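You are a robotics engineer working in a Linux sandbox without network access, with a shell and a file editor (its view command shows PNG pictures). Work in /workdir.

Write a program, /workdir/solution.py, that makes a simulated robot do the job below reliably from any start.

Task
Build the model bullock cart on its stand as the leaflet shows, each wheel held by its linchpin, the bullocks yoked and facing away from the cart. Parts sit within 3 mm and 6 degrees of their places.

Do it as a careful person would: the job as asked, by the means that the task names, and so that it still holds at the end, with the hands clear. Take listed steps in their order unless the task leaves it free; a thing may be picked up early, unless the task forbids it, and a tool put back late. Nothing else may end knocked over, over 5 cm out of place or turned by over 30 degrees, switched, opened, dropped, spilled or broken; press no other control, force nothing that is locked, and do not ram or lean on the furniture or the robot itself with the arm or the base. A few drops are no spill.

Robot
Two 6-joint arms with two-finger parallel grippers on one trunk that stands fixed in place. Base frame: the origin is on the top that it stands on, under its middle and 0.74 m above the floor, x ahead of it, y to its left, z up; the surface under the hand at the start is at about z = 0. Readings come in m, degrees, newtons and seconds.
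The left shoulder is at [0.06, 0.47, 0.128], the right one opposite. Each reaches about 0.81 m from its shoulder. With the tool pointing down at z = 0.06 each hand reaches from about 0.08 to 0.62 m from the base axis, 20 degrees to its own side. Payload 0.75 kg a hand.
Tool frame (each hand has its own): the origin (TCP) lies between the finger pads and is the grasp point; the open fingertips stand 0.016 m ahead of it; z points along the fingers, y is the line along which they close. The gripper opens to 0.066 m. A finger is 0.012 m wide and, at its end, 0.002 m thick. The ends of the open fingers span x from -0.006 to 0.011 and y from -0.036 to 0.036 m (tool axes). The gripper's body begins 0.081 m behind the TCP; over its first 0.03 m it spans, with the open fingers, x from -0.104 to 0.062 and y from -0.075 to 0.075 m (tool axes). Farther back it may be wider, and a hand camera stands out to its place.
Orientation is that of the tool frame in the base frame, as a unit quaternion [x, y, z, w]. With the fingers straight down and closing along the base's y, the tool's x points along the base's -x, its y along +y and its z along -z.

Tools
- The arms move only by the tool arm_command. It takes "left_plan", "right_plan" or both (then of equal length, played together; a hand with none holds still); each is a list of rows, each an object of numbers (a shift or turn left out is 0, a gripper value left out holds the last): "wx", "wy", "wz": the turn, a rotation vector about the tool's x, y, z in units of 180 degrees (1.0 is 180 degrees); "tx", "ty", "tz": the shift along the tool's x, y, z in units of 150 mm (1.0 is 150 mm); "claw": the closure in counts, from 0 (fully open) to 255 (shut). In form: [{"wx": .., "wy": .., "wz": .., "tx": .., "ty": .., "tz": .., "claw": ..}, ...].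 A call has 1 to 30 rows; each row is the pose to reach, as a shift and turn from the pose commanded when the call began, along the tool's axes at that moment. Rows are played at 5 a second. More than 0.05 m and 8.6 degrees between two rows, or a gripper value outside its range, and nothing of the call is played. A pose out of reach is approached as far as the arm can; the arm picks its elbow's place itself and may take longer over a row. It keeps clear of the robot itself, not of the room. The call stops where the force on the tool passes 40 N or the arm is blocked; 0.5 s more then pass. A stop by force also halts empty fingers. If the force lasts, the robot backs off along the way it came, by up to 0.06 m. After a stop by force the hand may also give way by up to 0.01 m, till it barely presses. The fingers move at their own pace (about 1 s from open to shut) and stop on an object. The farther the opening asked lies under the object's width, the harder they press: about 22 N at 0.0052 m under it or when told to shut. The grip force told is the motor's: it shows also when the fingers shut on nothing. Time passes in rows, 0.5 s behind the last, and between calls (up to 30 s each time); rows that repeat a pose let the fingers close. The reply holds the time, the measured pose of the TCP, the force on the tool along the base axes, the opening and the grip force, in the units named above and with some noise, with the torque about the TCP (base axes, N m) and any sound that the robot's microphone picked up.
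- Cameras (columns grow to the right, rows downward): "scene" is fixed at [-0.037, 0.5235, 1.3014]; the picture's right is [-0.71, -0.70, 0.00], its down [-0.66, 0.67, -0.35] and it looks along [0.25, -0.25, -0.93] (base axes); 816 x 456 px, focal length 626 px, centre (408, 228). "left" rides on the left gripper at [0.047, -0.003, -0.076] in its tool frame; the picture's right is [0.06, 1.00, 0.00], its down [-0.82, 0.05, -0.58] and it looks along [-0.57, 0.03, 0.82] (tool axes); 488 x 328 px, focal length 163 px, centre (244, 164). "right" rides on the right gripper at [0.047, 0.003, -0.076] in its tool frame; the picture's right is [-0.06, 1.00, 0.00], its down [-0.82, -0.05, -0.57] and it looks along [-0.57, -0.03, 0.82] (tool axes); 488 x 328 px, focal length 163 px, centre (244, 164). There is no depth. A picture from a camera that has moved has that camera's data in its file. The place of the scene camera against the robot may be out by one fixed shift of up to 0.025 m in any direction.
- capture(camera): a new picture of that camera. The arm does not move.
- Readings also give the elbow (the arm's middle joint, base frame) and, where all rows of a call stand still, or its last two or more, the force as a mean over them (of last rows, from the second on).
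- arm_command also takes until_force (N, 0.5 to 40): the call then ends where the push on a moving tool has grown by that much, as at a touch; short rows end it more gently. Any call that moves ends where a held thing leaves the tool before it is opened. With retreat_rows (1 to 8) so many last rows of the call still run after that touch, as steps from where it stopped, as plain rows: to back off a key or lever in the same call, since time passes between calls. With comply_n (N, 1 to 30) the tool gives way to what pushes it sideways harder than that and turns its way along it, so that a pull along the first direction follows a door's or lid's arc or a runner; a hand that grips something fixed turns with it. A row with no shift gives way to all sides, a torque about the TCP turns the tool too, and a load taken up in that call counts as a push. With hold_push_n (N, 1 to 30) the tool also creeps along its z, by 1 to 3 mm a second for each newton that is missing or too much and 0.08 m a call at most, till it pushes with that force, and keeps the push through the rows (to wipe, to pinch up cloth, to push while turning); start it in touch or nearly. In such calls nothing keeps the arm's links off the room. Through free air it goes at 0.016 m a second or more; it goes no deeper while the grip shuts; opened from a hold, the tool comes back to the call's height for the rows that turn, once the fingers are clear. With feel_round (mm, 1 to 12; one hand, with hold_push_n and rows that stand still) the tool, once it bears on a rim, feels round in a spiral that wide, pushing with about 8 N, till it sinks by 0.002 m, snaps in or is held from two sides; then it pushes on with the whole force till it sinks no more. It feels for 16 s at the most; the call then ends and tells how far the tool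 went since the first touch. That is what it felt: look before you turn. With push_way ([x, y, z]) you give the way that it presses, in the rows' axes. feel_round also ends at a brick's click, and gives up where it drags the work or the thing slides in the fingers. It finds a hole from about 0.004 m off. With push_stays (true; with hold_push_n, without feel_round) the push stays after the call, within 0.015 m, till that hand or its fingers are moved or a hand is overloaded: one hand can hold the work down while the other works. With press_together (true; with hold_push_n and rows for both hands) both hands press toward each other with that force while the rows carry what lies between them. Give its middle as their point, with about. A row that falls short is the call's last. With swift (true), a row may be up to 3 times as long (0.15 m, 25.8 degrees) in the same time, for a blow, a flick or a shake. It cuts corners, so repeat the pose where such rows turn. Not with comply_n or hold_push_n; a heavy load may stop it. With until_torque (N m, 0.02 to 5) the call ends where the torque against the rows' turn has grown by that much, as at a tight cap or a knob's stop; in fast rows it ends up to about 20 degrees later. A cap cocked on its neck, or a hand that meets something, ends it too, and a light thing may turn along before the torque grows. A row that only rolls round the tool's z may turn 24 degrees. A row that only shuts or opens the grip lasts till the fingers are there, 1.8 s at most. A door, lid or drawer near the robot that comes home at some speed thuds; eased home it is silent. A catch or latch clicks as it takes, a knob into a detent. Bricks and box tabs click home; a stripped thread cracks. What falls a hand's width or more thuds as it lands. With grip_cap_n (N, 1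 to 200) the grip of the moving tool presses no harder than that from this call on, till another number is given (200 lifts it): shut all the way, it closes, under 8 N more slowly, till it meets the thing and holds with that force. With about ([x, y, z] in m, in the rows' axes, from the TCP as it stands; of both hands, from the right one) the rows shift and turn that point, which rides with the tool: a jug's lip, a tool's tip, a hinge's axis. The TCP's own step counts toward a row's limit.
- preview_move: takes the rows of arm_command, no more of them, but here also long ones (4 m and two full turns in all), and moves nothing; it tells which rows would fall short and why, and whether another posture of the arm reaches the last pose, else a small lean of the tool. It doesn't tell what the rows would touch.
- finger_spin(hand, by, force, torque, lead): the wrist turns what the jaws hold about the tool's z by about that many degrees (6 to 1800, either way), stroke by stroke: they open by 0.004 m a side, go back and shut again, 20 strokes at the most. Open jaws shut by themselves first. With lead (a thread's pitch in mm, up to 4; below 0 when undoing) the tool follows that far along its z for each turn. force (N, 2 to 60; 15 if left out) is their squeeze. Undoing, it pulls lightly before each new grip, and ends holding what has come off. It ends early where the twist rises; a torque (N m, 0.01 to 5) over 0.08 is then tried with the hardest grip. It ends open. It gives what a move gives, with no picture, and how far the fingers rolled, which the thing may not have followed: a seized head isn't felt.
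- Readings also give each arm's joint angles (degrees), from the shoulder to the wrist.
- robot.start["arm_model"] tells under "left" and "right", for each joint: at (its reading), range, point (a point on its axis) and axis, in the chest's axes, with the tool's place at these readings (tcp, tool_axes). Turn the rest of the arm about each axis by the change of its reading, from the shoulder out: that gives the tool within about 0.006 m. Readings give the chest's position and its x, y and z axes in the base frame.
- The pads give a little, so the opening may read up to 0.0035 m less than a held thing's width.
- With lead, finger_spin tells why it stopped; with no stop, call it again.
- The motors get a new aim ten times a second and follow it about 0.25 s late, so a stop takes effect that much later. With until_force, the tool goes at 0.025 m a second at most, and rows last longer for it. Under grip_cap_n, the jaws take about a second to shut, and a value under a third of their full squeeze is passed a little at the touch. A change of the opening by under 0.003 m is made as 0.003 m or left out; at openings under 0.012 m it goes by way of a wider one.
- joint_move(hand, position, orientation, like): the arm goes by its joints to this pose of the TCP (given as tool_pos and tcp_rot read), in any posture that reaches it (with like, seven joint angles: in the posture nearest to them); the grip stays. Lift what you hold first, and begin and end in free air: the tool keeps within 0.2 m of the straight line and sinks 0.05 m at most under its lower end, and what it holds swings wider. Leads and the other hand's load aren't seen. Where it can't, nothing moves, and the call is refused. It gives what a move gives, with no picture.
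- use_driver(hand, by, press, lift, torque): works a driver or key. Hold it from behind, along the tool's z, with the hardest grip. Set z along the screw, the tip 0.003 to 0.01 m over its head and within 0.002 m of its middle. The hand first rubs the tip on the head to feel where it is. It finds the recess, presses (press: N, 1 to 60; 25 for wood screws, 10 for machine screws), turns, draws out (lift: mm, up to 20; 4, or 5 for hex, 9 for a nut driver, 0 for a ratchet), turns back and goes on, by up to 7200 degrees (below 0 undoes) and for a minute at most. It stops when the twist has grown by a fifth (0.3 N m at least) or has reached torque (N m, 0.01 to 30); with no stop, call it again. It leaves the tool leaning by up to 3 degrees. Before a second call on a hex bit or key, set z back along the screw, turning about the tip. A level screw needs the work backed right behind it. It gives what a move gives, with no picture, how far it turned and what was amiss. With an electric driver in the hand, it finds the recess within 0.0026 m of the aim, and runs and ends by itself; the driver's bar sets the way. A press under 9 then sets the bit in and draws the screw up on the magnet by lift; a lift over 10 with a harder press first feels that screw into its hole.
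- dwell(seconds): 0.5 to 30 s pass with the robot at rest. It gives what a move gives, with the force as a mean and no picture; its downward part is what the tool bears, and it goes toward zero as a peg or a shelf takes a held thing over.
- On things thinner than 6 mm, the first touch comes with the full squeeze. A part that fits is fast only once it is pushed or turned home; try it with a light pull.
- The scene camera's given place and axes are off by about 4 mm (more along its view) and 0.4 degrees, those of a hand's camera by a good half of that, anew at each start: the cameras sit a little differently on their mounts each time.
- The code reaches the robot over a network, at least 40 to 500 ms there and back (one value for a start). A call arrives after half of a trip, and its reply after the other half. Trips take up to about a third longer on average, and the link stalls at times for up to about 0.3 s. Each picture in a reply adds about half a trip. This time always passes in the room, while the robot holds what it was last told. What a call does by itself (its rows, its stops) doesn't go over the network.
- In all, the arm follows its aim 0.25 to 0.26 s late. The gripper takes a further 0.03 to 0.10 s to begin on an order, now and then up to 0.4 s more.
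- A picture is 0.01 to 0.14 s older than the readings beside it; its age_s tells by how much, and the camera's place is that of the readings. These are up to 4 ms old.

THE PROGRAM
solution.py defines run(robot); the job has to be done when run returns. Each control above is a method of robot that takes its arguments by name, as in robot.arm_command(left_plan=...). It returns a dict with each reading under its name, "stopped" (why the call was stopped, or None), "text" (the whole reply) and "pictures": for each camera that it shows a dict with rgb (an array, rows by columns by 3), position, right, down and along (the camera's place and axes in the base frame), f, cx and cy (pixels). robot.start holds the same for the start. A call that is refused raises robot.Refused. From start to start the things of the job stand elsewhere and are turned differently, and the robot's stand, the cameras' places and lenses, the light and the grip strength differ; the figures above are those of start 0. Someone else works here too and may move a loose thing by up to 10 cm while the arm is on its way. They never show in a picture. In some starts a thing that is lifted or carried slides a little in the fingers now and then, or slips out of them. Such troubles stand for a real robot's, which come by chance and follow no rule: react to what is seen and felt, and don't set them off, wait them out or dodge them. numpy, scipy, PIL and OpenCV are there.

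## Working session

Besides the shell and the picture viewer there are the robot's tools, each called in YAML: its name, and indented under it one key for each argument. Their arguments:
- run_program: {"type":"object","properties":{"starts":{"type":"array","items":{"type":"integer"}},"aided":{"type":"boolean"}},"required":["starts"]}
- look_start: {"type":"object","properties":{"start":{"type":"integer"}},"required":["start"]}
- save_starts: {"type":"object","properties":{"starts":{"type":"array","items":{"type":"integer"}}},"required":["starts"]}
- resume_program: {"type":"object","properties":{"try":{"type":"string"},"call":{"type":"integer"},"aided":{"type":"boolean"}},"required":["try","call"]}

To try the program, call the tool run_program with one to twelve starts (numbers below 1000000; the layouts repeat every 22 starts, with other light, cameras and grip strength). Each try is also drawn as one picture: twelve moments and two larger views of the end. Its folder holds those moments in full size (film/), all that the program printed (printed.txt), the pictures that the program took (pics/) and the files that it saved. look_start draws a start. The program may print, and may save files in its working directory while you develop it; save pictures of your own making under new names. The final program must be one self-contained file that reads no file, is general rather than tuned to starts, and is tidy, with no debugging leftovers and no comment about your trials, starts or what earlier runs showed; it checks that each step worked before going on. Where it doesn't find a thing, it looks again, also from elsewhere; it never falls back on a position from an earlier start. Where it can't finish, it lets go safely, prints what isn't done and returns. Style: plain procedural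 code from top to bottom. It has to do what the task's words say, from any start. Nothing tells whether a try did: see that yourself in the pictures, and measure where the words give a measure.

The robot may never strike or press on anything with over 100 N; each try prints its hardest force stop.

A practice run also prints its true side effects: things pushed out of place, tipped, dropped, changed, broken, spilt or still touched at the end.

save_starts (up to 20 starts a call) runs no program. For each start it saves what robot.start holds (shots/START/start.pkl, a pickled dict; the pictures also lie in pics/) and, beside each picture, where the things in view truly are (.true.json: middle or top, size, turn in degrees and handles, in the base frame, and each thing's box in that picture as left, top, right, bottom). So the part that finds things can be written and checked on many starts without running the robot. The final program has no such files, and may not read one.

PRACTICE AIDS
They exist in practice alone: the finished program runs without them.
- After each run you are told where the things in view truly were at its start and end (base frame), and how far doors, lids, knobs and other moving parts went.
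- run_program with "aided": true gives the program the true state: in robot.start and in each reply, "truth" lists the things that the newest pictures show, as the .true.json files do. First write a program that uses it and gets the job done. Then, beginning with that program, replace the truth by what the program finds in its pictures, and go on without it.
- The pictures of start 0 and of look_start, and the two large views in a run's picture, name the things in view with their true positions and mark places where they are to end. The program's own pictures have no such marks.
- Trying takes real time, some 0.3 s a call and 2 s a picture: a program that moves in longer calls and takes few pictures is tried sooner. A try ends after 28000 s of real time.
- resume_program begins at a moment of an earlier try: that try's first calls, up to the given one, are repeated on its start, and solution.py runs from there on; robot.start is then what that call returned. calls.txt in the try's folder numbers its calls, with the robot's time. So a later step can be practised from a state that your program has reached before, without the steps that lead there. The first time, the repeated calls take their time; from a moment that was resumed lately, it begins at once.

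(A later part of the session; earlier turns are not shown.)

```bash
cd /workdir; cat src/p5*.py src/p6*.py
```

```text
# ---------------------------------------------------------------- room and reach

# The robot's trunk stops each waist at the side where it stands.
LIMITS = {"left": np.array([[-75, -95, -58, -165, 14, -170], [150, 64, 84, 165, 121, 170]]) * DEG,
          "right": np.array([[-150, -95, -58, -165, 14, -170], [75, 64, 84, 165, 121, 170]]) * DEG}
ROOMY = 25 * MM


def strain(arm, tools):
    """A cost for each tool pose that grows near the arm's limits and is infinite beyond them."""
    q = joints_at(arm.side, tools) - arm.offsets
    spare = np.minimum(q - LIMITS[arm.side][0], LIMITS[arm.side][1] - q)
    cost = 0.6 * np.exp(-np.maximum(spare, 0) / (8 * DEG)).sum(-1) + 0.15 * q[..., 3] ** 2
    return np.where((spare < 0).any(-1), np.inf, cost)


def moved(pose, cover):
    return np.c_[apply(pose, cover[:, :3]), cover[:, 3]]


def link_balls(side, q):
    """Balls along the upper arm and the forearm."""
    points = linkage(side, q)[1]
    middles = np.vstack([np.linspace(points[1], points[2], 9)[3:], np.linspace(points[2], points[4], 9)])
    return np.c_[middles, np.full(len(middles), 38 * MM)]


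def load_balls(arm, gap=None):
    """Balls that cover the hand and what it holds, in the tool's frame."""
    hand = hand_balls(arm.gap if gap is None else gap)
    return np.vstack([hand, moved(arm.held.pose, arm.held.cover)]) if arm.held else hand


def obstacles(but=None, arm=None):
    """A search tree over the things that no hand holds, the arms' bases and an arm with its next poses."""
    covers = [moved(place_of(body), body.cover) for body in world.things
              if body.known and body is not but and body.parent not in world.arms]
    covers += [moved(frame(shoulder * (1, 1, 0)), BASE_BALLS) for shoulder in SHOULDER.values()]
    points = [cover[:, :3] for cover in covers]
    if arm:
        links = link_balls(arm.side, arm.joints + arm.offsets)
        shell = surface_points(egg((0, 0, 0), (38, 38, 38)), 15) * MM
        points.append((links[:, None, :3] + shell).reshape(-1, 3))
        points += [apply(tool, load_balls(arm)[:, :3]) for tool in [place_of(arm)] + arm.bound_for]
    return cKDTree(np.vstack(points), balanced_tree=False, compact_nodes=False)


def clearances(tree, poses, cover, floor=0.0):
    """How far, up to ROOMY, each of some balls is from the obstacles and the table at each pose."""
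    points = cover[:, :3] @ poses[..., :3, :3].swapaxes(-1, -2) + poses[..., None, :3, 3]
    apart = tree.query(points, distance_upper_bound=ROOMY + cover[:, 3].max())[0]
    return np.minimum(np.minimum(apart, points[..., 2] - floor) - cover[:, 3], ROOMY)


def room(tree, poses, cover, floor=0.0):
    return clearances(tree, poses, cover, floor).min(-1)


# ---------------------------------------------------------------- moving an arm
# A soft joint droops under its load and trails its command by some slack. It stops at the same
# place again only if it arrives the same way, so fine moves end with a run-up of the joints.

RUN_UP = np.array([1.0, 2.0, 1.6, 1.8, 1.8, 1.8]) * DEG
SHOULDER_ONLY = np.eye(6)[1]
FULL_GAP = 66 * MM


class Setback(Exception):
    """A step that did not work out and may be tried again."""


def softness(arm, q):
    """Each joint's droop and slack in this posture, from the levers of the hand and the elbow."""
    tool, points, directions = linkage(arm.side, q)
    levers = (np.cross(apply(tool, -0.12 * Z) - points, -Z) * directions).sum(1)
    elbow = np.cross(points[2] - points[1], -Z) @ directions[1]
    droop = levers * (0, 1.97, 1.46, 5.3, 2.4, 0) + 1.04 * elbow * SHOULDER_ONLY
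    slack = abs(levers) * (0, 1.72, 0.2, 1.2, 0.4, 0) + (0.125, 0.01, 0.34, 0.134, 0.19, 0.18)
    return droop * DEG, slack * DEG


def take_readings(reply):
    for arm in world.arms:
        axes = Rotation.from_quat(reply[arm.side + "_tcp_rot"]).as_matrix()
        joints = joints_at(arm.side, frame(reply[arm.side + "_tool_pos"], axes))
        if abs(joints - arm.joints).max() > 0:
            set_joints(arm, joints)
        arm.gap = max(reply[arm.side + "_finger_gap"], 0)
        arm.form = hand_shape(arm.gap)


def plan_for(arm, path, gap):
    """The argument that takes an arm through some commanded joint angles."""
    back = inv(tool_at(arm.side, arm.command))
    claw = {} if gap is None else {"claw": int(np.clip(round(255 * (1 - gap / FULL_GAP)), 0, 255))}
    twists = [to_twist(back @ tool_at(arm.side, q)) / np.repeat([0.15, np.pi], 3) for q in path]
    return {arm.side + "_plan": [dict(zip(("tx", "ty", "tz", "wx", "wy", "wz"), t.tolist()), **claw) for t in twists]}


def play(arm, corners, gap=None):
    """Commands a row, or more for a long step, for each set of joint angles. Tells whether all were played."""
    path = [q for a, b in zip([arm.command, *corners], corners) for q in steps_between(arm, a, b, 0.04, 7.7 * DEG)]
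    for first in range(0, len(path), 30):
        piece = path[first:first + 30]
        reply = world.robot.arm_command(**plan_for(arm, piece, gap))
        take_readings(reply)
        arm.command = piece[-1]
        if reply["stopped"] or "out of reach" in reply["text"]:
            arm.command = command_for(arm, arm.joints)
            return False
    return True


def renew_command(arm):
    """Commands the arm anew, in absolute terms, to about where it is."""
    arm.command = command_for(arm, arm.joints)
    tool = tool_at(arm.side, arm.command)
    take_readings(world.robot.joint_move(hand=arm.side, position=tool[:3, 3].tolist(),
                                         orientation=Rotation.from_matrix(tool[:3, :3]).as_quat().tolist()))


def readings_for(arm, tool):
    """The joint readings at which the tool truly has this pose."""
    return joints_at(arm.side, tool @ inv(arm.pose)) - arm.offsets


def command_for(arm, readings, ways=0):
    """The command at which the joints stop at these readings when they arrive in these directions."""
    droop, slack = softness(arm, np.reshape(readings, (-1, 6))[-1])
    return readings - droop - arm.lag.mean(0) + ways * (slack + (arm.lag[1] - arm.lag[0]) / 2)


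def allowed(arm, tool, gap):
    """Asks the robot whether it would let the hand have this pose."""
    path = [command_for(arm, readings_for(arm, tool))]
    return "no clear posture" not in world.robot.preview_move(**plan_for(arm, path, gap))["text"]


def set_gap(arm, gap):
    """Works the fingers, with the arm no longer pushing in any direction."""
    play(arm, [command_for(arm, arm.joints)] * 4, gap)


def tools_along(arm, path):
    return np.array([tool_at(arm.side, q + arm.offsets) for q in path])


def steps_between(arm, start, end, length, angle):
    """Joint angles from start (left out) to end, in tool steps of about this length and angle at most."""
    tools = tools_along(arm, np.linspace(start, end, 9))
    steps = np.array([to_twist(inv(a) @ b) for a, b in zip(tools, tools[1:])])
    count = 8 * max(norm(steps[:, :3], axis=1).max() / length, norm(steps[:, 3:], axis=1).max() / angle)
    return list(np.linspace(start, end, int(count) + 2)[1:])


def route_is_clear(arm, tree, corners):
    """Whether a path keeps clear; near its ends it may be as tight as they are."""
    if np.isinf(strain(arm, tools_along(arm, corners[1:]))).any():
        return False
    path = corners[:1] + [q for a, b in zip(corners, corners[1:]) for q in steps_between(arm, a, b, 0.015, 5 * DEG)]
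    tools = tools_along(arm, path)
    clear = room(tree, tools, load_balls(arm))
    from_ends = norm(tools[:, None, :3, 3] - tools[[0, -1], :3, 3], axis=2)
    if (clear < np.minimum((clear[[0, -1]] - 3 * MM + 0.15 * from_ends).min(1), 18 * MM)).any():
        return False
    return room(tree, frame(), np.vstack([link_balls(arm.side, q + arm.offsets) for q in path[1::3]])) > 0


def travel(arm, tool):
    """Goes to a pose round the obstacles, to within the joints' slack."""
    tree, chance = obstacles(arm=arm.other), world.chance
    here, goal = place_of(arm), readings_for(arm, tool)
    for attempt in range(60):
        corners = [arm.joints]
        for end in (here, tool)[:2 * (attempt > 0)]:
            aside = chance.normal(size=3) * 0.03 * (attempt > 8) - end[:3, 2] * 0.04 * (attempt % 2 == 0)
            corners.append(readings_for(arm, frame(aside + Z * 0.018 * (attempt % 9 + 1)) @ end))
        if attempt > 20:
            corners.insert(2, readings_for(arm, arm.home) + chance.normal(size=6) * 0.15)
        corners = corners[:1] + list(np.clip(corners[1:] + [goal], *(LIMITS[arm.side] + [[1e-4], [-1e-4]])))
        if route_is_clear(arm, tree, corners[:-1] + [goal]):
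            break
    else:
        raise Setback("no clear way for the %s arm" % arm.side)
    arm.lag = arm.lag * np.exp(-abs(goal - arm.joints).max() / (25 * DEG))
    path = [arm.command]
    for corner in corners[1:]:
        path += steps_between(arm, path[-1], command_for(arm, corner), 0.03 if arm.held else 0.04, 7.5 * DEG)
        path.append(path[-1])
    if not play(arm, path[1:]):
        raise Setback("the %s arm was stopped on its way" % arm.side)


def park(arm):
    if norm(place_of(arm)[:3, 3] - arm.home[:3, 3]) > 0.03:
        travel(arm, arm.home)


def line_between(arm, start, end, step=5 * MM):
    """Joint readings along a straight line of tool poses. Joints that would hardly turn are kept still."""
    twist = to_twist(inv(start) @ end)
    parts = np.linspace(0, 1, int(max(norm(twist[:3]) / step, norm(twist[3:]) / (3 * DEG))) + 2)
    line = np.array([readings_for(arm, start @ from_twist(twist * part)) for part in parts])
    return np.where(np.ptp(line, axis=0) < 0.12 * DEG, line[-1], line)


def follow(arm, line):
    """Moves along a line of readings, taking up the slack of each joint just before it is to turn."""
    ways = np.sign(np.diff(line, axis=0))
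    commands = list(command_for(arm, line, np.vstack([ways, ways[-1]])))
    return play(arm, commands + commands[-1:])


def shift(arm, way):
    """Moves the hand straight by a short way in the base frame."""
    here = place_of(arm)
    return follow(arm, line_between(arm, here, frame(way) @ here))


def dip(arm, tool):
    """The turn of the shoulder alone that lowers the tool by a millimetre."""
    return SHOULDER_ONLY * MM / norm((tool[:3, 3] - SHOULDER[arm.side])[:2])


def off_line(arm, line, points, along, joints=None):
    """How far some points of the hand are from the end of a line, with a weight for the way along it."""
    joints = arm.joints if joints is None else joints
    here, before, end = (apply(tool_at(arm.side, q), points) for q in (joints, line[-2], line[-1]))
    way = unit(end - before)
    return norm(here - end - (1 - along) * way * ((here - end) * way).sum(1, keepdims=True), axis=1).max()


def settle(arm, line, points, along, tolerance, rounds=8):
    """Runs up along a line of readings, and again, until some points of the hand end within the tolerance."""
    still, slack = np.ptp(line, axis=0) == 0, softness(arm, line[-1])[1]
    ways = np.where(still, 1, np.sign(line[-1] - line[-2]))
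    for attempt in range(rounds):
        shares = [off_line(arm, line, points, along, line[-1] + error) for error in np.diag(arm.joints - line[-1])]
        again = ~still | (np.array(shares) > 0.4 * tolerance)
        aims = command_for(arm, line, ways)
        aims[2:] -= 0.7 * slack * still
        path = steps_between(arm, arm.command, aims[0] - ways * 2 * slack, 0.015, 6 * DEG)
        path += [aims[0] - ways * RUN_UP * part for part in (1, 1, 0.5)] + list(aims) + [aims[-1]]
        if not play(arm, np.where(again, path, arm.command)):
            raise Setback("the %s arm was stopped near its goal" % arm.side)
        error = np.clip(arm.joints - line[-1], -1.5 * DEG, 1.5 * DEG) * again
        arm.lag = arm.lag + error / (1 + 0.7 * attempt) * np.where([ways > 0, ways < 0], 1, 0.7)
        note("settle", attempt, off_line(arm, line, points, along) / MM, (arm.joints - line[-1]) / DEG, ways * again)
        if off_line(arm, line, points, along) < tolerance * (1 + 0.12 * attempt):
            break


# ---------------------------------------------------------------- looking

MOUNTS = {"left": from_twist([0.04705, -0.0027, -0.0752, -0.48996, -0.46076, 1.45931]),
          "right": from_twist([0.04705, 0.0028, -0.0766, -0.46829, -0.49793, 1.57509])}
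GOOD=.72
CLEAR_RAY = unit(np.array([-0.2, 0, 1]))


def upright(x, y, z, heading=0):
    """A tool pose with the fingers down."""
    return frame((x, y, z)) @ turn(Z, heading * DEG) @ turn(Y, np.pi)


def set_up(robot):
    world.robot, world.chance, world.doubt = robot, np.random.default_rng(1), np.zeros((0, 0))
    world.bodies, world.things, world.arms = [], [], []
    for side, s in zip(SHOULDER, SIDES):
        arm = new_body(side, None, frame(), WOBBLE)
        arm.side, arm.held, arm.bound_for, arm.home = side, None, [], upright(0.27, 0.42 * s, 0.2)
        arm.joints, arm.offsets, arm.lag = np.zeros(6), np.zeros(6), np.zeros((2, 6))
        arm.offset_slot = new_states(np.diag((np.array([1.5, 1, 1, 4, 1.2, 1.5]) * DEG) ** 2))
        arm.camera = new_body(side + " camera", None, MOUNTS[side], spread(2, 0.3), arm)
        world.arms.append(arm)
    take_readings(robot.start)
    for arm, other in zip(world.arms, world.arms[::-1]):
        arm.other = other
        renew_command(arm)
        arm.lens = as_picture(arm, robot.start["pictures"][arm.side])


def new_thing(name, form):
    body = new_body(name, form, frame(), spread(1, 1))
    body.known, body.cover = False, skin(form)
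    world.things.append(body)
    return body


def put(body, pose, doubt):
    """Forgets where a thing was and takes it to be at this pose, with a doubt given in the base's axes."""
    world.doubt[body.slot], world.doubt[:, body.slot] = 0, 0
    body.pose, body.parent, body.known = pose, None, True
    loosen(body, own_doubt(body, doubt, frame(middle_of(body))))


def as_picture(arm, shot):
    rgb = shot["rgb"].astype(np.float32)
    return Record(arm=arm, rgb=rgb, light=(rgb / 255) ** 2.2, kept={}, f=shot["f"],
                  centre=np.array([shot["cx"], shot["cy"]]) - 0.5)


def take_picture(arm):
    return as_picture(arm, world.robot.capture(camera=arm.side)["pictures"][arm.side])


SLID, JOGGED, SLIPPED = spread((2.5, 2.5, 0), (0, 0, 1.2)), spread(1.5, 3), spread((1.5, 0.5, 1.5), (2, 5, 2))


def likely_shift(body):
    """The doubt of a body that was disturbed."""
    if body.parent in world.arms:
        return own_doubt(body, SLIPPED, place_of(body.parent) @ frame((TIP - 5 * Z) * MM))
    return own_doubt(body, SLID if body in world.landmarks and not body.parent else JOGGED, frame(middle_of(body)))


def disturb(body, size=1.0):
    loosen(body, likely_shift(body) * size**2)


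def see(picture, body, widenings=(0, 1, 3.5)):
    """Fits a body, farther afield while the fit is poor, and takes the best fit in. None: it is not in view."""
    best, extra = None, 0
    for wider in widenings:
        fit = fit_body(picture, body, likely_shift(body) * wider**2)
        if fit and (not best or fit.score > best.score + MG0 + MG1 / len(fit.edges.uv) ** 0.5):
            best, extra = fit, likely_shift(body) * wider**2
        if not best or best.merit > GOOD:
            break
    good = best and best.count >= 15 and best.support > 0.55 and best.surprise < 50
    if best: best.extra = extra
    log_fit(picture, body, best, good)
    if good:
        loosen(body, extra)
        take_fit(picture, body, best)
    return good


def look(arm, *bodies):
    """Takes a picture and fits the landmarks and then the bodies. Tells whether those were all seen."""
    picture = take_picture(arm)
    for body in world.landmarks:
        if body.known and body not in bodies:
            see(picture, body, (0, 1, 3.5) if body is world.stand else (0, 1))
    return all([see(picture, body) for body in bodies])


def middle_of(body):
    return apply(place_of(body), body.form.middle)


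def views_of(arm, point, distances, steepest=0, flattest=75):
    """Tool poses, the easiest first, from which the camera looks past the fingers at a point."""
    chance, count = world.chance, 2500
    angles = np.c_[chance.uniform(0, 360, count), 180 - chance.uniform(steepest, flattest, count),
                   chance.uniform(0, 360, count)]
    tools = np.tile(frame(), (count, 1, 1))
    tools[:, :3, :3] = Rotation.from_euler("ZYZ", angles, degrees=True).as_matrix()
    seen_at = arm.camera.pose[:3, 3] + CLEAR_RAY * chance.uniform(*distances, (count, 1))
    tools[:, :3, 3] = point - (tools[:, :3, :3] @ seen_at[..., None])[..., 0]
    costs = strain(arm, tools) + 0.25 * abs(joints_at(arm.side, tools) - arm.joints).max(1)
    order = np.argsort(costs)[:min(150, np.isfinite(costs).sum())]
    order = order[room(obstacles(arm=arm.other), tools[order], load_balls(arm), 0.02) > 16 * MM]
    return tools[order], costs[order]


def view_gain(arm, tool, body, ahead):
    """How much a picture from this pose would tell of a body, once that and its holder have moved ahead."""
    view = inv(tool @ arm.camera.pose)
    blockers = [(arm.form, inv(arm.camera.pose))]
    blockers += [(other.form, view @ (ahead if other is arm.other and other.held is body else frame()) @ place_of(other))
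                 for other in world.things + [arm.other] if other.known and other is not body]
    slope = outline(arm.lens, body.form, view @ ahead @ place_of(body), blockers).slope
    doubt = world.doubt[body.slot, body.slot] + 0.05 * likely_shift(body)
    return np.linalg.slogdet(np.eye(6) + 4 * doubt @ slope.T @ slope)[1]


def good_views(arm, body, ahead=frame()):
    """The tool poses from which an empty hand's camera would learn most about a body."""
    point = apply(ahead, middle_of(body))
    for distances in ((0.12, 0.2), (0.2, 0.3)):
        tools, costs = (column[:40] for column in views_of(arm, point, distances, 15, 85))
        gains = np.array([view_gain(arm, tool, body, ahead) for tool in tools])
        useful = np.flatnonzero(gains > 3)
        if len(useful):
            note("views", arm.side, body.name, len(useful), gains.max(), distances)
            return tools[useful[np.argsort(2 * costs[useful] - gains[useful])[:3]]]
    return []


def travel_to_any(arm, tools):
    for tool in tools:
        try:
            travel(arm, tool)
            return True
        except Setback:
            pass
    return False


def free_arms(point):
    """The arms that hold nothing, the nearest to a point first."""
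    return sorted((arm for arm in world.arms if not arm.held), key=lambda arm: norm(point - SHOULDER[arm.side]))


def inspect(body):
    """Looks at a body from a good place. Tells whether it was seen."""
    for arm in free_arms(middle_of(body)):
        if not arm.other.held:
            park(arm.other)
        if travel_to_any(arm, good_views(arm, body)) and look(arm, body):
            return True
    return False


def vagueness(body, base):
    """The standard deviation, in its worst direction, of a body's middle against a base."""
    slope = adjoint(frame(-body.form.middle))[:3] @ relative(base, body)[1]
    return np.linalg.eigvalsh(slope @ world.doubt @ slope.T)[-1] ** 0.5
```

```bash
cd /workdir; cat src/p7*.py src/p8*.py
```

```text
# ---------------------------------------------------------------- the parts and how they may be held


def grips(point, closing, toward, width, leans, depth, cost=0.0, spare=14):
    """Ways to pinch a point, so far behind the fingertips, with the tool leaning about the closing line."""
    found = []
    for lean, s in itertools.product(leans, SIDES):
        ahead = apply(turn(closing, lean * DEG), toward)
        axes = np.c_[np.cross(s * closing, ahead), s * closing, ahead]
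        tool = frame(np.array(point) * MM, axes) @ frame((depth * Z - TIP) * MM)
        found.append(Record(tool=tool, width=width * MM, spare=spare * MM, cost=cost))
    return found


def opening(grip):
    return min(grip.width + grip.spare, FULL_GAP)


ROUND = [turn(Z, angle * DEG) for angle in range(0, 360, 15)]
HALF_TURN = [frame(), turn(Z, np.pi)]
LEANS = range(-60, 61, 15)

# twins: turns after which a part looks the same. feet: points that enter its seat first.
# depth: how far they go in, in mm.
KINDS = {
    "wheel": Record(
        twins=ROUND + [turn(Y, np.pi) @ spin for spin in ROUND], feet=[(0, 0, 0)], depth=35.5, tolerance=0.7,
        grips=grips((0, 36.5, 0), Z, -Y, 5.2, [0], 23.5, 0, 17)),
    "pin": Record(
        twins=ROUND, feet=[(0, 0, 0)], depth=12.5, tolerance=0.3,
        grips=grips((0, 0, 29), Y, -Z, 11.5, [0, 15, 30], 5, 0, 10) + grips((0, 0, 29), Y, -Z, 11.5, [45, 55], 2.5, 0.5, 9)
        + grips((0, 0, 30), Y, -Z, 11.5, [70, 90], 3, 0.3, 8) + grips((0, 0, 14), Y, -Z, 5.5, [90, 110], 3.5, 0.5, 8)
        + [grip for x in (-2.5, 0, 2.5) for grip in grips((x, 0, 18.5), Z, Y, 37, [0], 3, 1.0, 10)]),
    "bullock": Record(
        twins=[frame()], feet=[(-30, 0, 0), (30, 0, 0)], depth=8, tolerance=0.27,
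        grips=grips((-8, 0, 52), Y, -Z, 25.5, LEANS, 6) + grips((10, 0, 52), Y, -Z, 23, [0, 15, 30, 45], 5, 0.7)
        + grips((-18, 0, 52), Y, -Z, 23, [0, -15, -30, -45, -60], 5, 0.7)
        + [grip for s in SIDES for grip in grips((-8, 0, 52), unit(Y + 0.25 * s * Z), unit(0.25 * s * Y - Z), 26,
                                                 range(-30, 31, 15), 8, 0.8)]),
    "bed": Record(
        twins=[frame()], feet=[(x, 0, 0) for x in PEGS_X], depth=11.5, tolerance=0.45,
        grips=grips((-14, 0, 7), Y, -Z, 56, LEANS, 5)),
    "rail": Record(
        twins=HALF_TURN, feet=[(-42, 0, 0), (42, 0, 0)], depth=8, tolerance=0.27,
        grips=grips((0, 0, 40), Y, -Z, 5, LEANS, 8) + grips((28, 0, 40), Y, -Z, 5, LEANS, 8, 0.5)),
    "doll": Record(
        twins=ROUND, feet=[(0, 0, 0)], depth=8, tolerance=0.5,
        grips=grips((0, 0, 21), Y, -Z, 14, [0, 15, 30, 45, 60], 4)),
    "yoke": Record(
        twins=HALF_TURN + [frame(10 * MM * Z) @ turn(axis, np.pi) for axis in (X, Y)], feet=[(0, 0, 0)], depth=14, tolerance=0.45,
        grips=grips((0, 0, 6), X, -Z, 13, [0, 15, 30, 45], 4) + grips((0, 25, 6), X, -Z, 13, LEANS, 4, 0.5)),
}


def new_part(name, kind, form, base, place, way=Z):
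    """A part with its seat on a base; way is the direction in which it would come off."""
    part = new_thing(name, form)
    part.kind, part.base, part.way, part.done, part.tries = KINDS[kind], base, way, False, 0
    part.seat = frame(np.array(place) * MM) @ turn(X, np.pi / 2 if kind == "wheel" else 0)
    part.twins, part.depth, part.passes = np.array(part.kind.twins), part.kind.depth * MM, None
    part.blind = np.array([blindness(part, grip) for grip in part.kind.grips])
    return part


def blindness(part, grip):
    """A cost for a grip with which the hand's own camera cannot tell where the part's feet are."""
    arm = world.arms[0]
    view = inv(grip.tool @ arm.camera.pose)
    slope = outline(arm.lens, part.form, view, [(hand_shape(grip.width), inv(arm.camera.pose))]).slope
    carry = adjoint(grip.tool @ frame(TIP * MM))
    doubt = inv(inv(carry @ SLIPPED @ carry.T) + slope.T @ slope / (1 + len(slope) / 50))
    feet = [adjoint(frame(-np.array(foot) * MM))[:2] for foot in part.kind.feet]
    return 0.6 * np.log1p(max(np.trace(foot @ doubt @ foot.T) for foot in feet) ** 0.5 / (part.kind.tolerance * MM))


def list_things():
    """The things of the job; the parts come in the leaflet's order."""
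    stand = new_thing("stand", STAND)
    world.landmarks = [stand, new_thing("left board", BOARD), new_thing("right board", BOARD)]
    new_thing("leaflet", LEAFLET)
    sides = (("left", 1), ("right", -1))
    parts = [new_part(side + " wheel", "wheel", WHEEL, stand, (AXLE_X, 44.3 * s, AXLE_Z), s * Y) for side, s in sides]
    parts += [new_part(side + " linchpin", "pin", PIN, stand, (AXLE_X, PIN_Y * s, 50.5)) for side, s in sides]
    parts += [new_part(coat + " bullock", "bullock", bullock(coat), stand, (72, y, 8))
              for coat, y in (("white", -32), ("black", 32))]
    bed = new_part("bed", "bed", BED, stand, (0, 0, 68))
    parts += [bed] + [new_part(side + " rail", "rail", RAIL, bed, (-75, 22 * s, 4)) for side, s in sides]
    parts += [new_part("doll", "doll", DOLL, bed, (-14, 0, 4)), new_part("yoke", "yoke", YOKE, bed, (YOKE_X, 0, 12))]
    world.stand, world.parts = stand, parts


def misfit(part):
    """How far a part is out of its seat along its way and across it, and by what angle it is turned."""
    pose, seats = relative(part.base, part)[0], part.seat @ part.twins
    seat = seats[(seats[:, :3, :3] * pose[:3, :3]).sum((1, 2)).argmax()]
    off = apply(pose, part.form.middle) - apply(seat, part.form.middle)
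    turned = to_twist(inv(seat) @ pose)[3:]
    out = off @ part.way
    return out, norm(off - out * part.way), norm(turned[:2] if len(part.twins) >= len(ROUND) else turned)


def is_seated(part):
    out, across, angle = misfit(part)
    return abs(out) < 2.2 * MM and across < 2.2 * MM and angle < 5 * DEG


# ---------------------------------------------------------------- planning

STAND_OFF, LET_GO, PASS_COST = 16 * MM, 7 * MM, 2.5

def crowding(clear, least):
    """A cost for balls that are close to something; infinite if one is closer than least."""
    cost = np.log1p(np.exp(-np.maximum(clear, 0) / (1.5 * MM)).sum(-1) / 4)
    return np.where(clear.min(-1) < least, np.inf, cost)


def reach_costs(arm, tree, poses, grip, gap, way):
    """For each pose of a part, what it costs to have the hand there and to leave along a way."""
    tools = poses @ grip.tool
    lean = 1 + tools[:, 2, 2]
    costs = np.maximum(strain(arm, tools), strain(arm, frame(way) @ tools)) + lean + grip.cost
    best = np.argsort(costs)[:min(16, np.isfinite(costs).sum())]
    costs[np.setdiff1d(np.arange(len(costs)), best)] = np.inf
    for part in (0, 0.2, 0.5, 1):
        best = best[np.isfinite(costs[best])]
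        clear = clearances(tree, frame(way * part) @ tools[best], hand_balls(gap))
        costs[best] += crowding(clear, 0.5 * MM if part == 0 else 1.2 * MM) * (1 if part == 0 else 0.4)
    return costs


def seat_costs(arm, part, grip, tree):
    base = place_of(part.base)
    way = base[:3, :3] @ part.way * (part.depth + STAND_OFF)
    return reach_costs(arm, tree, base @ part.seat @ part.twins, grip, grip.width + LET_GO, way)


def pass_costs(part, give):
    """For each grip and twin, what it costs to take the part from a hand that has the grip give."""
    tree = cKDTree(hand_balls(give.width + LET_GO)[:, :3])
    costs = np.full((len(part.kind.grips), len(part.twins)), np.inf)
    for row, take in zip(costs, part.kind.grips):
        tools = inv(give.tool) @ part.twins @ take.tool
        apart = tools[:, 2, 2] < np.cos(55 * DEG)
        if apart.any():
            clear = clearances(tree, tools[apart], hand_balls(opening(take))[::2], -9)
            clear[:, -len(PALM_BALLS) // 2:] -= 12 * MM
            row[apart] = PASS_COST + take.cost + crowding(clear, 2.5 * MM) + 0.3 * abs(tools[apart, 2, 2] + 0.2)
    return costs


def costs_to_finish(part, passes):
    """For each arm and grip, the cost of seating the part after at most so many hand-overs."""
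    tree, grips = obstacles(part), part.kind.grips
    costs = {arm: part.blind + [seat_costs(arm, part, grip, tree).min() for grip in grips] for arm in world.arms}
    if passes and part.passes is None:
        part.passes = np.array([pass_costs(part, give).min(1) for give in grips])
    for _ in range(passes):
        costs = {arm: np.minimum(costs[arm], (part.passes + costs[arm.other]).min(1)) for arm in world.arms}
    return costs


def vary(costs, part):
    """After failures, the choice is left more and more to chance."""
    return costs + world.chance.uniform(0, min(0.5 * part.tries, 2), np.shape(costs))


def plan_pick(part, way):
    """The arm and the grip with which to take a part that lies still."""
    tree, poses = obstacles(), place_of(part) @ part.twins
    picks = np.array([[reach_costs(arm, tree, poses, grip, opening(grip), way) for grip in part.kind.grips]
                      for arm in world.arms])
    for passes in (0, 2):
        finish = costs_to_finish(part, passes)
        costs = vary(picks + np.array([finish[arm] for arm in world.arms])[..., None], part)
        if costs.min() < PASS_COST + 1.5:
            break
    for best in np.argsort(costs, axis=None)[:min(40, np.isfinite(costs).sum())]:
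        a, g, t = np.unravel_index(best, costs.shape)
        arm, grip = world.arms[a], twin_grip(part, g, t)
        inward = (SHOULDER[arm.side] - middle_of(part)) * (1, 1, 0)
        tool = frame(3 * MM * unit(inward)) @ place_of(part) @ grip.tool
        if norm(inward) > 0.21 or allowed(arm, tool, opening(grip)):
            note("plan", part.name, arm.side, g, t, picks[a, g, t], costs[a, g, t], costs.min(), passes)
            return arm, grip
    raise Setback("no way to take the " + part.name)


def twin_grip(part, g, t):
    grip = part.kind.grips[g]
    return Record(tool=part.twins[t] @ grip.tool, width=grip.width, spare=grip.spare)


def plan_held(arm, part):
    """Either the twin as which to seat a held part, or else the grip with which the other hand is to take it."""
    grip = Record(tool=inv(part.pose), width=part.width, spare=LET_GO, cost=0)
    seats = vary(seat_costs(arm, part, grip, obstacles()), part)
    if seats.min() > PASS_COST + 1:
        passes = vary(pass_costs(part, grip) + costs_to_finish(part, 2)[arm.other][:, None], part)
        note("held", seats.min(), passes.min(), np.unravel_index(passes.argmin(), passes.shape))
        if passes.min() < seats.min():
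            return None, twin_grip(part, *np.unravel_index(passes.argmin(), passes.shape))
    if np.isinf(seats.min()):
        raise Setback("no way to seat the " + part.name)
    note("seat", arm.side, seats.min())
    return part.twins[seats.argmin()], None


def meeting_places(giver, part, grip):
    """Poses of a held part, the best first, at which the other hand can take it with a grip."""
    count = 20000
    poses = np.tile(frame(), (count, 1, 1))
    poses[:, :3, :3] = Rotation.random(count, random_state=world.chance).as_matrix()
    poses[:, :3, 3] = world.chance.uniform((0.24, -0.08, 0.15), (0.38, 0.08, 0.24), (count, 3))
    gives, takes = poses @ inv(part.pose), poses @ grip.tool
    facing = (takes[:, 1, 2] - gives[:, 1, 2]) * np.sign(SHOULDER[giver.side][1])
    costs = strain(giver, gives) + strain(giver.other, takes) - facing + 0.5 * (gives[:, 2, 2] + takes[:, 2, 2])
    costs += 0.1 * abs(joints_at(giver.side, gives) - giver.joints).max(1)
    best, tree = np.argsort(costs)[:min(40, np.isfinite(costs).sum())], obstacles()
    clear = np.minimum(room(tree, gives[best], load_balls(giver), 0.05),
                       room(tree, takes[best], hand_balls(opening(grip)), 0.05))
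    return poses[best[clear > 20 * MM]]


# ---------------------------------------------------------------- taking, passing and seating a part

FINGERTIPS = np.array([TIP]) * MM


def has_hold(arm, width):
    return max(width - 5 * MM, 1 * MM) < arm.gap < width + 3 * MM


def watch(arm, size, watcher=None):
    """Measures how the part lies in the hand, with the hand's own camera and perhaps the other's."""
    if arm.gap < 0.8 * MM:
        raise Setback("the %s is no longer held" % arm.held.name)
    disturb(arm.held, size)
    before = arm.held.pose
    seen = any([look(camera, arm.held) for camera in (watcher, arm) if camera])
    slid = to_twist(frame(-TIP * MM) @ arm.held.pose @ inv(before) @ frame(TIP * MM)) * U6
    if norm(slid[:3]) > 2 or norm(slid[3:]) > 5: say("SLID", arm.held.name, slid, -place_of(arm)[2, :3])
    return seen


def close_on(arm, part, grip, way):
    """Brings the open hand in along a way to a grip on the part, and shuts it."""
    def tool(out):
        return frame(way * out) @ place_of(part) @ grip.tool

    set_gap(arm, opening(grip))
    travel(arm, tool(1.3))
    if not look(arm, part):
        raise Setback("the %s is not where it was" % part.name)
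    settle(arm, line_between(arm, tool(1.3), tool(0.8)), FINGERTIPS, 0.6, 1.5 * MM, 3)
    look(arm, part)
    for attempt in range(3):
        line = line_between(arm, tool(0.9), tool(0))
        if off_line(arm, line, FINGERTIPS, 0.8) < 1.1 * MM:
            break
        settle(arm, line, FINGERTIPS, 0.8, 0.7 * MM, 5)
        look(arm, part)
    note("at grip", to_twist(inv(tool(0)) @ place_of(arm)) * U6)
    set_gap(arm, 0)
    note("gap", arm.gap / MM, grip.width / MM)
    if not has_hold(arm, grip.width):
        set_gap(arm, opening(grip))
        shift(arm, way)
        raise Setback("the fingers missed the " + part.name)
    attach(part, arm)
    arm.held, part.width = part, grip.width


def let_go(arm, way):
    """Opens the fingers a little and draws them off along a way; upward, at first by the shoulder alone."""
    set_gap(arm, arm.gap + LET_GO + 1 * MM)
    arm.held = None
    if unit(way)[2] > 0.99:
        follow(arm, arm.joints - np.outer((0, 5, 10, 14), dip(arm, place_of(arm))))
    shift(arm, way)


def pick(part):
    way = Z * 28 * MM
    inspect(part)
    arm, grip = plan_pick(part, way)
    park(arm.other)
    close_on(arm, part, grip, way)
    shift(arm, way)
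    watch(arm, 1)
    note("lifted", to_twist(inv(grip.tool) @ inv(part.pose)) * U6, arm.gap / MM)


def hand_over(giver, part, grip):
    taker = giver.other
    places = meeting_places(giver, part, grip)
    if not len(places):
        raise Setback("no place to pass the " + part.name)
    park(taker)
    travel(giver, places[0] @ inv(part.pose))
    watch(giver, 0.5)
    close_on(taker, part, grip, -(places[0] @ grip.tool)[:3, 2] * 25 * MM)
    let_go(giver, -place_of(giver)[:3, 2] * 35 * MM)
    watch(taker, 1, giver)
    note("passed", to_twist(inv(grip.tool) @ inv(part.pose)) * U6, taker.gap / MM)


def way_in(arm, part, tool_for):
    """Lines of readings: one that ends just before the seat, and one on from there into it."""
    reach = max(part.depth - 13 * MM, -1.5 * MM)
    if abs(part.way[2]) < 0.5:
        before = tool_for(part.depth + 3 * MM)
        return (line_between(arm, tool_for(part.depth + STAND_OFF), before, 3 * MM),
                line_between(arm, before, tool_for(reach), 2.5 * MM))
    # Going down by the shoulder alone leaves the other joints where they have settled.
    tool = tool_for(part.depth - 0.7 * MM)
    rim, down = readings_for(arm, tool), dip(arm, tool)
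    inside = line_between(arm, tool_for(part.depth - 4.5 * MM), tool_for(reach), 2.5 * MM)
    return rim - np.outer((15, 15, 12, 8.5, 5), down), np.vstack([rim + np.outer((-4, -2, 0, 2, 3), down), inside])


def seat(arm, part, twin):
    nudge = np.zeros(3)

    def tool_for(out):
        return place_of(part.base) @ frame(part.way * out + nudge) @ part.seat @ twin @ inv(part.pose)

    def views_at_seat():
        arm.bound_for = [tool_for(part.depth * k) for k in (0, 0.5, 1)]
        return good_views(arm.other, part, tool_for(part.depth) @ inv(place_of(arm)))

    park(arm.other)
    travel(arm, tool_for(part.depth + STAND_OFF))
    watch(arm, 0.7)
    watcher = arm.other if travel_to_any(arm.other, views_at_seat()) else None
    arm.bound_for = []
    if not watcher:
        travel(arm, frame(SHOULDER[arm.other.side] * Y * 0.18 + 0.06 * Z) @ place_of(arm))
        inspect(part)
        inspect(part)
        park(arm.other)
        travel(arm, tool_for(part.depth + STAND_OFF))
    checkpoint("standoff")
    tolerance = part.kind.tolerance * MM
    for attempt in range(6):
        for aiming in range(5):
            watch(arm, 0.1, watcher)
            before, inside = way_in(arm, part, tool_for)
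            feet = apply(part.pose, np.array(part.kind.feet) * MM)
            note("aim", off_line(arm, before, feet, 0.1) / MM, np.array(misfit(part)) * U6[1:4])
            if aiming and off_line(arm, before, feet, 0.1) < tolerance * (1 + 0.25 * aiming):
                break
            settle(arm, before, feet, 0.1, tolerance if aiming else 2 * tolerance)
        follow(arm, inside)
        for push in range(3):
            disturb(world.stand, 0.4)
            watch(arm, 0.8, watcher)
            out, across, angle = misfit(part)
            note("entered", out / MM, across / MM, angle / DEG, "hand", to_twist(inv(tool_for(0)) @ place_of(arm)) * U6)
            if out < 1.2 * MM or out > part.depth - 2.5 * MM:
                break
            follow(arm, line_between(arm, place_of(arm), tool_for(-MM * (push + part.way[2])), 2.5 * MM))
        if out < 3 * MM or part.way[1] and out < 19 * MM:
            break
        shift(arm, place_of(part.base)[:3, :3] @ part.way * (part.depth + 8 * MM - out))
        disturb(world.stand, 0.4)
        disturb(part, 0.5)
        nudge = np.cross(part.way, world.chance.normal(size=3)) * 0.15 * MM * attempt
    else:
        raise Setback("the %s does not go in" % part.name)
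    attach(part, part.base)
    let_go(arm, Z * 20 * MM)
    disturb(world.stand, 0.4)
    disturb(part, 0.6)
    for camera in filter(None, (arm, watcher)):
        look(camera, part)
    note("released", np.array(misfit(part)) * U6[1:4], vagueness(part, part.base) / MM)
    for _ in range(2):
        if not is_seated(part) or vagueness(part, part.base) > 0.5 * MM:
            inspect(part)
            note("inspected", np.array(misfit(part)) * U6[1:4], vagueness(part, part.base) / MM)
    part.done = is_seated(part)


def build_in(part):
    while not part.done and part.tries < 1:
        holder = part.parent if part.parent in world.arms else None
        try:
            if not holder:
                pick(part)
            else:
                twin, grip = plan_held(holder, part)
                if grip:
                    hand_over(holder, part, grip)
                else:
                    seat(holder, part, twin)
                    part.tries += 1
        except Setback as setback:
            say(setback)
            part.tries += 1
        checkpoint(part.name)
```

```bash
cd /workdir; cat dev/harness.py dev/lib.py solution.py w/rp.py w/v.py; cat w/bb.sh
```

```text
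"""development only: logging, truth"""
from lib import *
import lib,os
LOG=[]; T0=time.time(); NPIC=[0]; TRUTH={}
np.set_printoptions(precision=2,suppress=True,linewidth=200)
OUT=open('notes.txt','w') if os.getcwd().startswith('/workdir/runs') else sys.stdout
def note(*a):
    OUT.write(f'[{Rob.calls}] '+' '.join(f'{x:.2f}' if isinstance(x,float) else str(x) for x in a)+'\n'); OUT.flush()
def say(*a): note(*a); print(f'[{Rob.calls}]',*[f'{x:.2f}' if isinstance(x,float) else x for x in a])
class Rob:
    calls=0
    def __init__(s,robot): s.r=robot; s.start=robot.start; s.Refused=robot.Refused; s.keep(robot.start)
    def keep(s,r):
        if r.get('truth'):
            s.truth=r['truth']
            for t in r['truth']: TRUTH.setdefault(t['name'],[]).append(t)
    def __getattr__(s,n):
        if n.startswith('__'): raise AttributeError(n)
        def f(**kw):
            r=getattr(s.r,n)(**kw); Rob.calls+=1; s.keep(r)
            if n!='capture': s.last=r
            if r.get('stopped') or 'out of reach' in r.get('text',''): note('!!',n,r.get('stopped'),' '.join(l for l in r['text'].split('\n') if not l.startswith(('left_','right_','chest')))[:400])
            return r
        return f
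def state():
    return dict(doubt=world.doubt.copy(),bodies={b.name:dict(pose=b.pose.copy(),parent=b.parent and b.parent.name,known=b.known,**({k:np.copy(getattr(b,k)) for k in('joints','offsets','lag','command','gap')} if b.side else {}),
        held=b.held.name if b.side and b.held else None,extra={k:v for k,v in vars(b).items() if k in('done','width','tries')}) for b in world.bodies})
def restore(S):
    world.doubt=S['doubt'].copy(); N={b.name:b for b in world.bodies}
    for n,d in S['bodies'].items():
        b=N[n]; b.pose=d['pose'].copy(); b.parent=N.get(d['parent']); b.known=d['known']; vars(b).update(d.get('extra',{}))
        if b.side:
            for k in('joints','offsets','lag','command'): setattr(b,k,d[k].copy())
            b.gap=float(d['gap']); b.form=hand_shape(b.gap); b.held=N.get(d['held'])
def checkpoint(tag=''):
    pickle.dump(state(),open(f'cp{Rob.calls}.pkl','wb')); note('CHECKPOINT',Rob.calls,tag)
_take=lib.take_picture
def take_picture(arm):
    p=_take(arm); p.n=len(LOG)
    LOG.append(dict(call=Rob.calls,side=arm.side,rgb=p.rgb.astype(np.uint8),f=p.f,centre=p.centre,state=state(),fits=[],truth=getattr(world.robot,'truth',None)))
    return p
def log_fit(p,body,fit,good):
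    if not hasattr(p,'n'): return
    if fit:
        LOG[p.n]['fits'].append(Record(name=body.name,uv=fit.edges.uv.astype(np.float32),good=fit.edges.good,ok=good,text=f'{body.name} n{fit.count} s{fit.support:.2f} c{fit.colour:.2f} m{fit.merit:.2f} x{getattr(fit,"surprise",0):.0f}'+(' WIDE' if np.any(getattr(fit,'extra',0)) else ''),pose=fit.pose))
        if body not in world.landmarks or (not good and fit.count>60) or (good and np.any(fit.extra)): note(f' pic{p.n}',p.arm.side[0],LOG[p.n]['fits'][-1].text,'' if good else 'REJECT')
    elif body not in world.landmarks: note(f' pic{p.n}',p.arm.side[0],body.name,'not in view')
def save(): pickle.dump(LOG,open('log.pkl','wb'))
lib.note=note; lib.log_fit=log_fit; lib.take_picture=take_picture
def Rz(d): return turn(Z,d*DEG)
def truth_pose(t):
    n=t['name']; c=np.array(t['centre']); y=t.get('yaw',0); up=t.get('tilt',0)<45; f=t.get('foot_top_z',[0])[0]
    at=lambda R,mid:frame(c-R[:3,:3]@np.array(mid)*MM)@R
    if n=='cart stand': return frame(c*[1,1,0])@Rz(y-90)
    if 'board' in n: return frame(c*[1,1,0])@Rz(y+90)
    if n=='cart leaflet': return frame((c[0]-.0965,c[1],0))@Rz(y+90)
    if n=='cart wheel': return at(Rz(y)@turn(X,np.pi/2) if not up else Rz(y),(0,0,0))
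    if n=='brass linchpin': return at(Rz(y) if up else Rz(y)@turn(X,np.pi/2),(0,0,18.5))
    if 'doll' in n: return at(Rz(y),(0,0,20.7))
    if 'bullock' in n: return at(Rz(y-90),(10,0,42.7))
    if n=='cart bed': return at(Rz(y-90),(-9.5,0,13))
    if 'rail' in n: return at(Rz(y+90),(0,0,21.5))
    if 'yoke' in n: return at(Rz(y+90),(0,0,5))
lib.say=say; lib.checkpoint=checkpoint
NAMES={'cart stand':['stand'],'cart wheel board':['left board'],'cart body board':['right board'],'cart leaflet':['leaflet'],'cart wheel':['left wheel','right wheel'],'brass linchpin':['left linchpin','right linchpin'],'white toy bullock':['white bullock'],'black toy bullock':['black bullock'],'cart bed':['bed'],'cart side rail':['left rail','right rail'],'green peg doll':['doll'],'cart yoke':['yoke']}
def init_truth():
    B={b.name:b for b in world.things}
    for n,T in TRUTH.items():
        for t in sorted(T,key=lambda t:t['centre'][1]):
            free=[B[k] for k in NAMES.get(n,[]) if not B[k].known]
            if free and not any(B[k].known and norm(middle_of(B[k])-t['centre'])<.015 for k in NAMES[n]):
                b=free[0]; put(b,truth_pose(t),spread((2,2,.3),(.05,.05,1)) if b in world.landmarks else spread(1.5,1.5))
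def calib():
    init_truth()
    for a,pts in zip(world.arms,([(.33,.2,.02),(.35,.42,.02),(.22,.55,.02),(.2,.36,.02),(.35,.1,.02)],[(.35,-.04,.02),(.35,.12,.02),(.3,-.1,.02)])):
        see(take_picture(a),a,(0,)); park(a.other)
        for p in pts:
            V,c=views_of(a,np.array(p),(.22,.3),10,45); travel(a,V[min(5,len(V)-1)]); look(a); init_truth()
        set_gap(a,.02); see(take_picture(a),a,(0,)); set_gap(a,.066)
        note(a.side,a.offsets/DEG,to_twist(inv(MOUNTS[a.side])@a.camera.pose)*U6)
    say('unknown',[b.name for b in world.things if not b.known])
def start_no(): return int(os.getcwd().split('start')[-1])
def survey_truth():
    init_truth()
    for a in world.arms: see(take_picture(a),a,(0,))
    for a,pts in zip(world.arms,([(.38,.2),(.4,.42),(.22,.55),(.22,.35),(.22,.12)],[(.4,-.02),(.36,-.17),(.22,-.08),(.3,.12)])):
        park(a.other)
        for p in pts:
            V,c=views_of(a,np.r_[p,.02],(.26,.31),0,35); travel_to_any(a,V[:5]); look(a); init_truth()
        set_gap(a,.02); see(take_picture(a),a,(0,)); set_gap(a,.066)
    say('unknown',[b.name for b in world.things if not b.known])
import glob,pickle,sys,time
for _f in sorted(glob.glob('/workdir/src/p*.py')): exec(compile(open(_f).read(),_f,'exec'))
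np.set_printoptions(precision=2,suppress=True,linewidth=200)
U6=np.array([1e3,1e3,1e3,57.3,57.3,57.3])
def mkpic(p):
    R=Rotation.from_matrix(np.array([p['right'],p['down'],p['along']],float).T).as_matrix()
    return Record(rgb=p['rgb'].astype(np.float32),light=(p['rgb'].astype(np.float32)/255)**2.2,f=p['f'],centre=np.array([p['cx']-.5,p['cy']-.5]),paints={},given=frame(p['position'],R))
def draw(pic,EE,s=2,crop=None,text='',r=None):
    im=cv2.resize(pic.rgb[...,::-1].astype(np.uint8),None,fx=s,fy=s,interpolation=cv2.INTER_CUBIC)
    for E in EE:
        for i,p in enumerate(E.uv):
            ok=E.good[i] if hasattr(E,'good') else None
            cv2.circle(im,tuple(int(round(x)) for x in((p+.5)*s-.5)*16),int(16*(r or 0.5+s/8)),(255,255,0) if ok is None else (0,255,0) if ok else (255,0,255),-1,cv2.LINE_AA,4)
    if crop is not None:
        c=[int(max(0,v)*s) for v in crop]; im=im[c[1]:c[3],c[0]:c[2]].copy()
    if im.size==0: im=np.zeros((20,20,3),np.uint8)
    cv2.putText(im,text,(3,14),0,.5,(0,0,0),3); cv2.putText(im,text,(3,14),0,.5,(255,255,255),1)
    return im
def tile(ims,cols,out='/workdir/w/a.png'):
    ims=list(ims); H=max(i.shape[0] for i in ims); W=max(i.shape[1] for i in ims)
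    ims=[cv2.copyMakeBorder(i,0,H-i.shape[0],0,W-i.shape[1],0) for i in ims]
    while len(ims)%cols: ims.append(ims[0]*0)
    cv2.imwrite(out,np.vstack([np.hstack(ims[i:i+cols]) for i in range(0,len(ims),cols)]))
def zoom(pic,EE,size=380,text='',pad=8,centre=None):
    uv=np.vstack([E.uv for E in (centre or EE)]); c=(uv.min(0)+uv.max(0))/2; h=np.ptp(uv,axis=0).max()/2+pad; s=size/2/h
    M=np.array([[s,0,size/2-s*c[0]],[0,s,size/2-s*c[1]]]); im=cv2.warpAffine(pic.rgb[...,::-1].astype(np.uint8),M,(size,size),flags=cv2.INTER_CUBIC)
    for E in EE:
        for i,p in enumerate(E.uv):
            ok=E.good[i] if hasattr(E,'good') else None
            cv2.circle(im,tuple(int(round(x)) for x in(M@[*p,1])*16),16,(255,255,0) if ok is None else (0,255,0) if ok else (255,0,255),-1,cv2.LINE_AA,4)
    cv2.putText(im,text,(3,14),0,.5,(0,0,0),3); cv2.putText(im,text,(3,14),0,.5,(255,255,255),1)
    return im
import sys; sys.path.insert(0,'/workdir/dev')
from harness import *
def run(robot):
  try:
    robot=Rob(robot); set_up(robot); list_things(); survey_truth(); B={b.name:b for b in world.things}
    for p in world.parts:
        if p.known and p.name in('left linchpin','right linchpin','doll','yoke','bed','left rail','white bullock','left wheel'): inspect(p)
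    if start_no()>5: return
    drops=[(.19,.12),(.2,.22),(.17,-.02),(.3,.4),(.3,.52),(.28,-.0),(.33,-.14),(.17,.3)]
    for n,d in zip(('doll','white bullock','yoke','left linchpin','left wheel','left rail','black bullock','bed'),drops):
        p=B[n]
        if not p.known: continue
        try:
            pick(p); a=p.parent; s=1 if a.side=='left' else -1
            travel(a,frame((.3,.03*s,.2))@turn(X,-55*s*DEG)@upright(0,0,0,-90*s)); watch(a,1); o=a.other
            V,c=views_of(o,middle_of(p),(.085,.13) if p.form.radius<.03 else (.11,.15),0,150); used=[]
            for v in V:
                ray=v[:3,:3]@CLEAR_RAY
                if all(ray@u<.9 for u in used) and len(used)<7 and travel_to_any(o,[v]): used.append(ray); disturb(p,.3); look(o,p)
            park(o)
            if n=='bed': break
            t=place_of(a); T=upright(*d,.12,-40*s if d[1]*s<.3 else 0); travel(a,T); set_gap(a,.066); a.held=None; p.parent=None; p.known=False; park(a)
        except Setback as e:
            say(n,e)
            for a in world.arms:
                if a.held: set_gap(a,.066); a.held.parent=None; a.held.known=False; a.held=None
    for a,pts in zip(world.arms,([(.3,.45),(.2,.3),(.2,.15)],[(.3,-.1),(.2,0)])):
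        if a.held: continue
        try: park(a.other)
        except Setback: pass
        for p in pts:
            V,c=views_of(a,np.r_[p,.02],(.24,.28),0,35); travel_to_any(a,V[:5]); look(a)
  finally: save()
import sys; sys.path.insert(0,'/workdir/dev')
from harness import *
import harness
def boot():
    lib.renew_command=lambda a:None
    set_up(Record(start=pickle.load(open('/workdir/shots/0/start.pkl','rb')))); list_things()
    return {b.name:b for b in world.bodies}
def load(run): return pickle.load(open(sorted(glob.glob(f'/workdir/runs/{run}*'))[-1]+'/log.pkl','rb'))
def pic_at(L,i,B,state=True):
    e=L[i]
    if state: restore(e['state'])
    p=as_picture(B[e['side']],dict(rgb=e['rgb'],f=e['f'],cx=e['centre'][0]+.5,cy=e['centre'][1]+.5)); p.n=len(LOG); LOG.append(dict(fits=[])); return p
if __name__=='__main__':
    B=boot(); L=load(sys.argv[1]); b=B[sys.argv[3]]; ims=[]
    for i in map(int,sys.argv[2].split(',')):
        p=pic_at(L,i,B); p0=b.pose.copy(); t=time.time(); ok=see(p,b); C=frame((TIP-5*Z)*MM)
        print(i,ok,to_twist(inv(C)@b.pose@inv(p0)@C)*U6,'%.1fs'%(time.time()-t)); ims.append(zoom(p,LOG[-1]['fits'][-1:],330,pad=22))
    tile(ims,5)
# v.py run idx,idx,a-b [size] [cols] [name to zoom on|-] 
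import sys; sys.path.insert(0,'/workdir/dev')
from lib import *
run=sorted(glob.glob(f'/workdir/runs/{sys.argv[1]}*'))[-1]; L=pickle.load(open(run+'/log.pkl','rb'))
I=[]
for s in sys.argv[2].split(','):
    I+=list(range(int(s.split('-')[0]),int(s.split('-')[1])+1)) if '-' in s else [int(s)]
size=float(sys.argv[3]) if len(sys.argv)>3 else 1; cols=int(sys.argv[4]) if len(sys.argv)>4 else 3; name=sys.argv[5] if len(sys.argv)>5 else '-'; bare=len(sys.argv)>6
ims=[]
for i in I:
    if i>=len(L): continue
    e=L[i]; p=Record(rgb=e['rgb']); F=e['fits']
    if name=='-': ims.append(draw(p,[] if bare else F,size,text=f"{i} {e['side'][0]} "+' '.join(f.name[:6]+('' if f.ok else '!') for f in F)))
    else:
        C=[f for f in F if name in f.name]
        if C: ims.append(zoom(p,[] if bare else F,int(size),f"{i} {e['side'][0]} "+C[-1].text,pad=22,centre=C[-1:]))
tile(ims,cols)
export OMP_NUM_THREADS=1 OPENBLAS_NUM_THREADS=1; cd /workdir
python3 w/bench.py 1 0 $@ > w/o0.txt & python3 w/bench.py 3 1 $@ > w/o1.txt; wait; echo "$@" $(sed 's/.*TOTAL//' w/o0.txt w/o1.txt)
```

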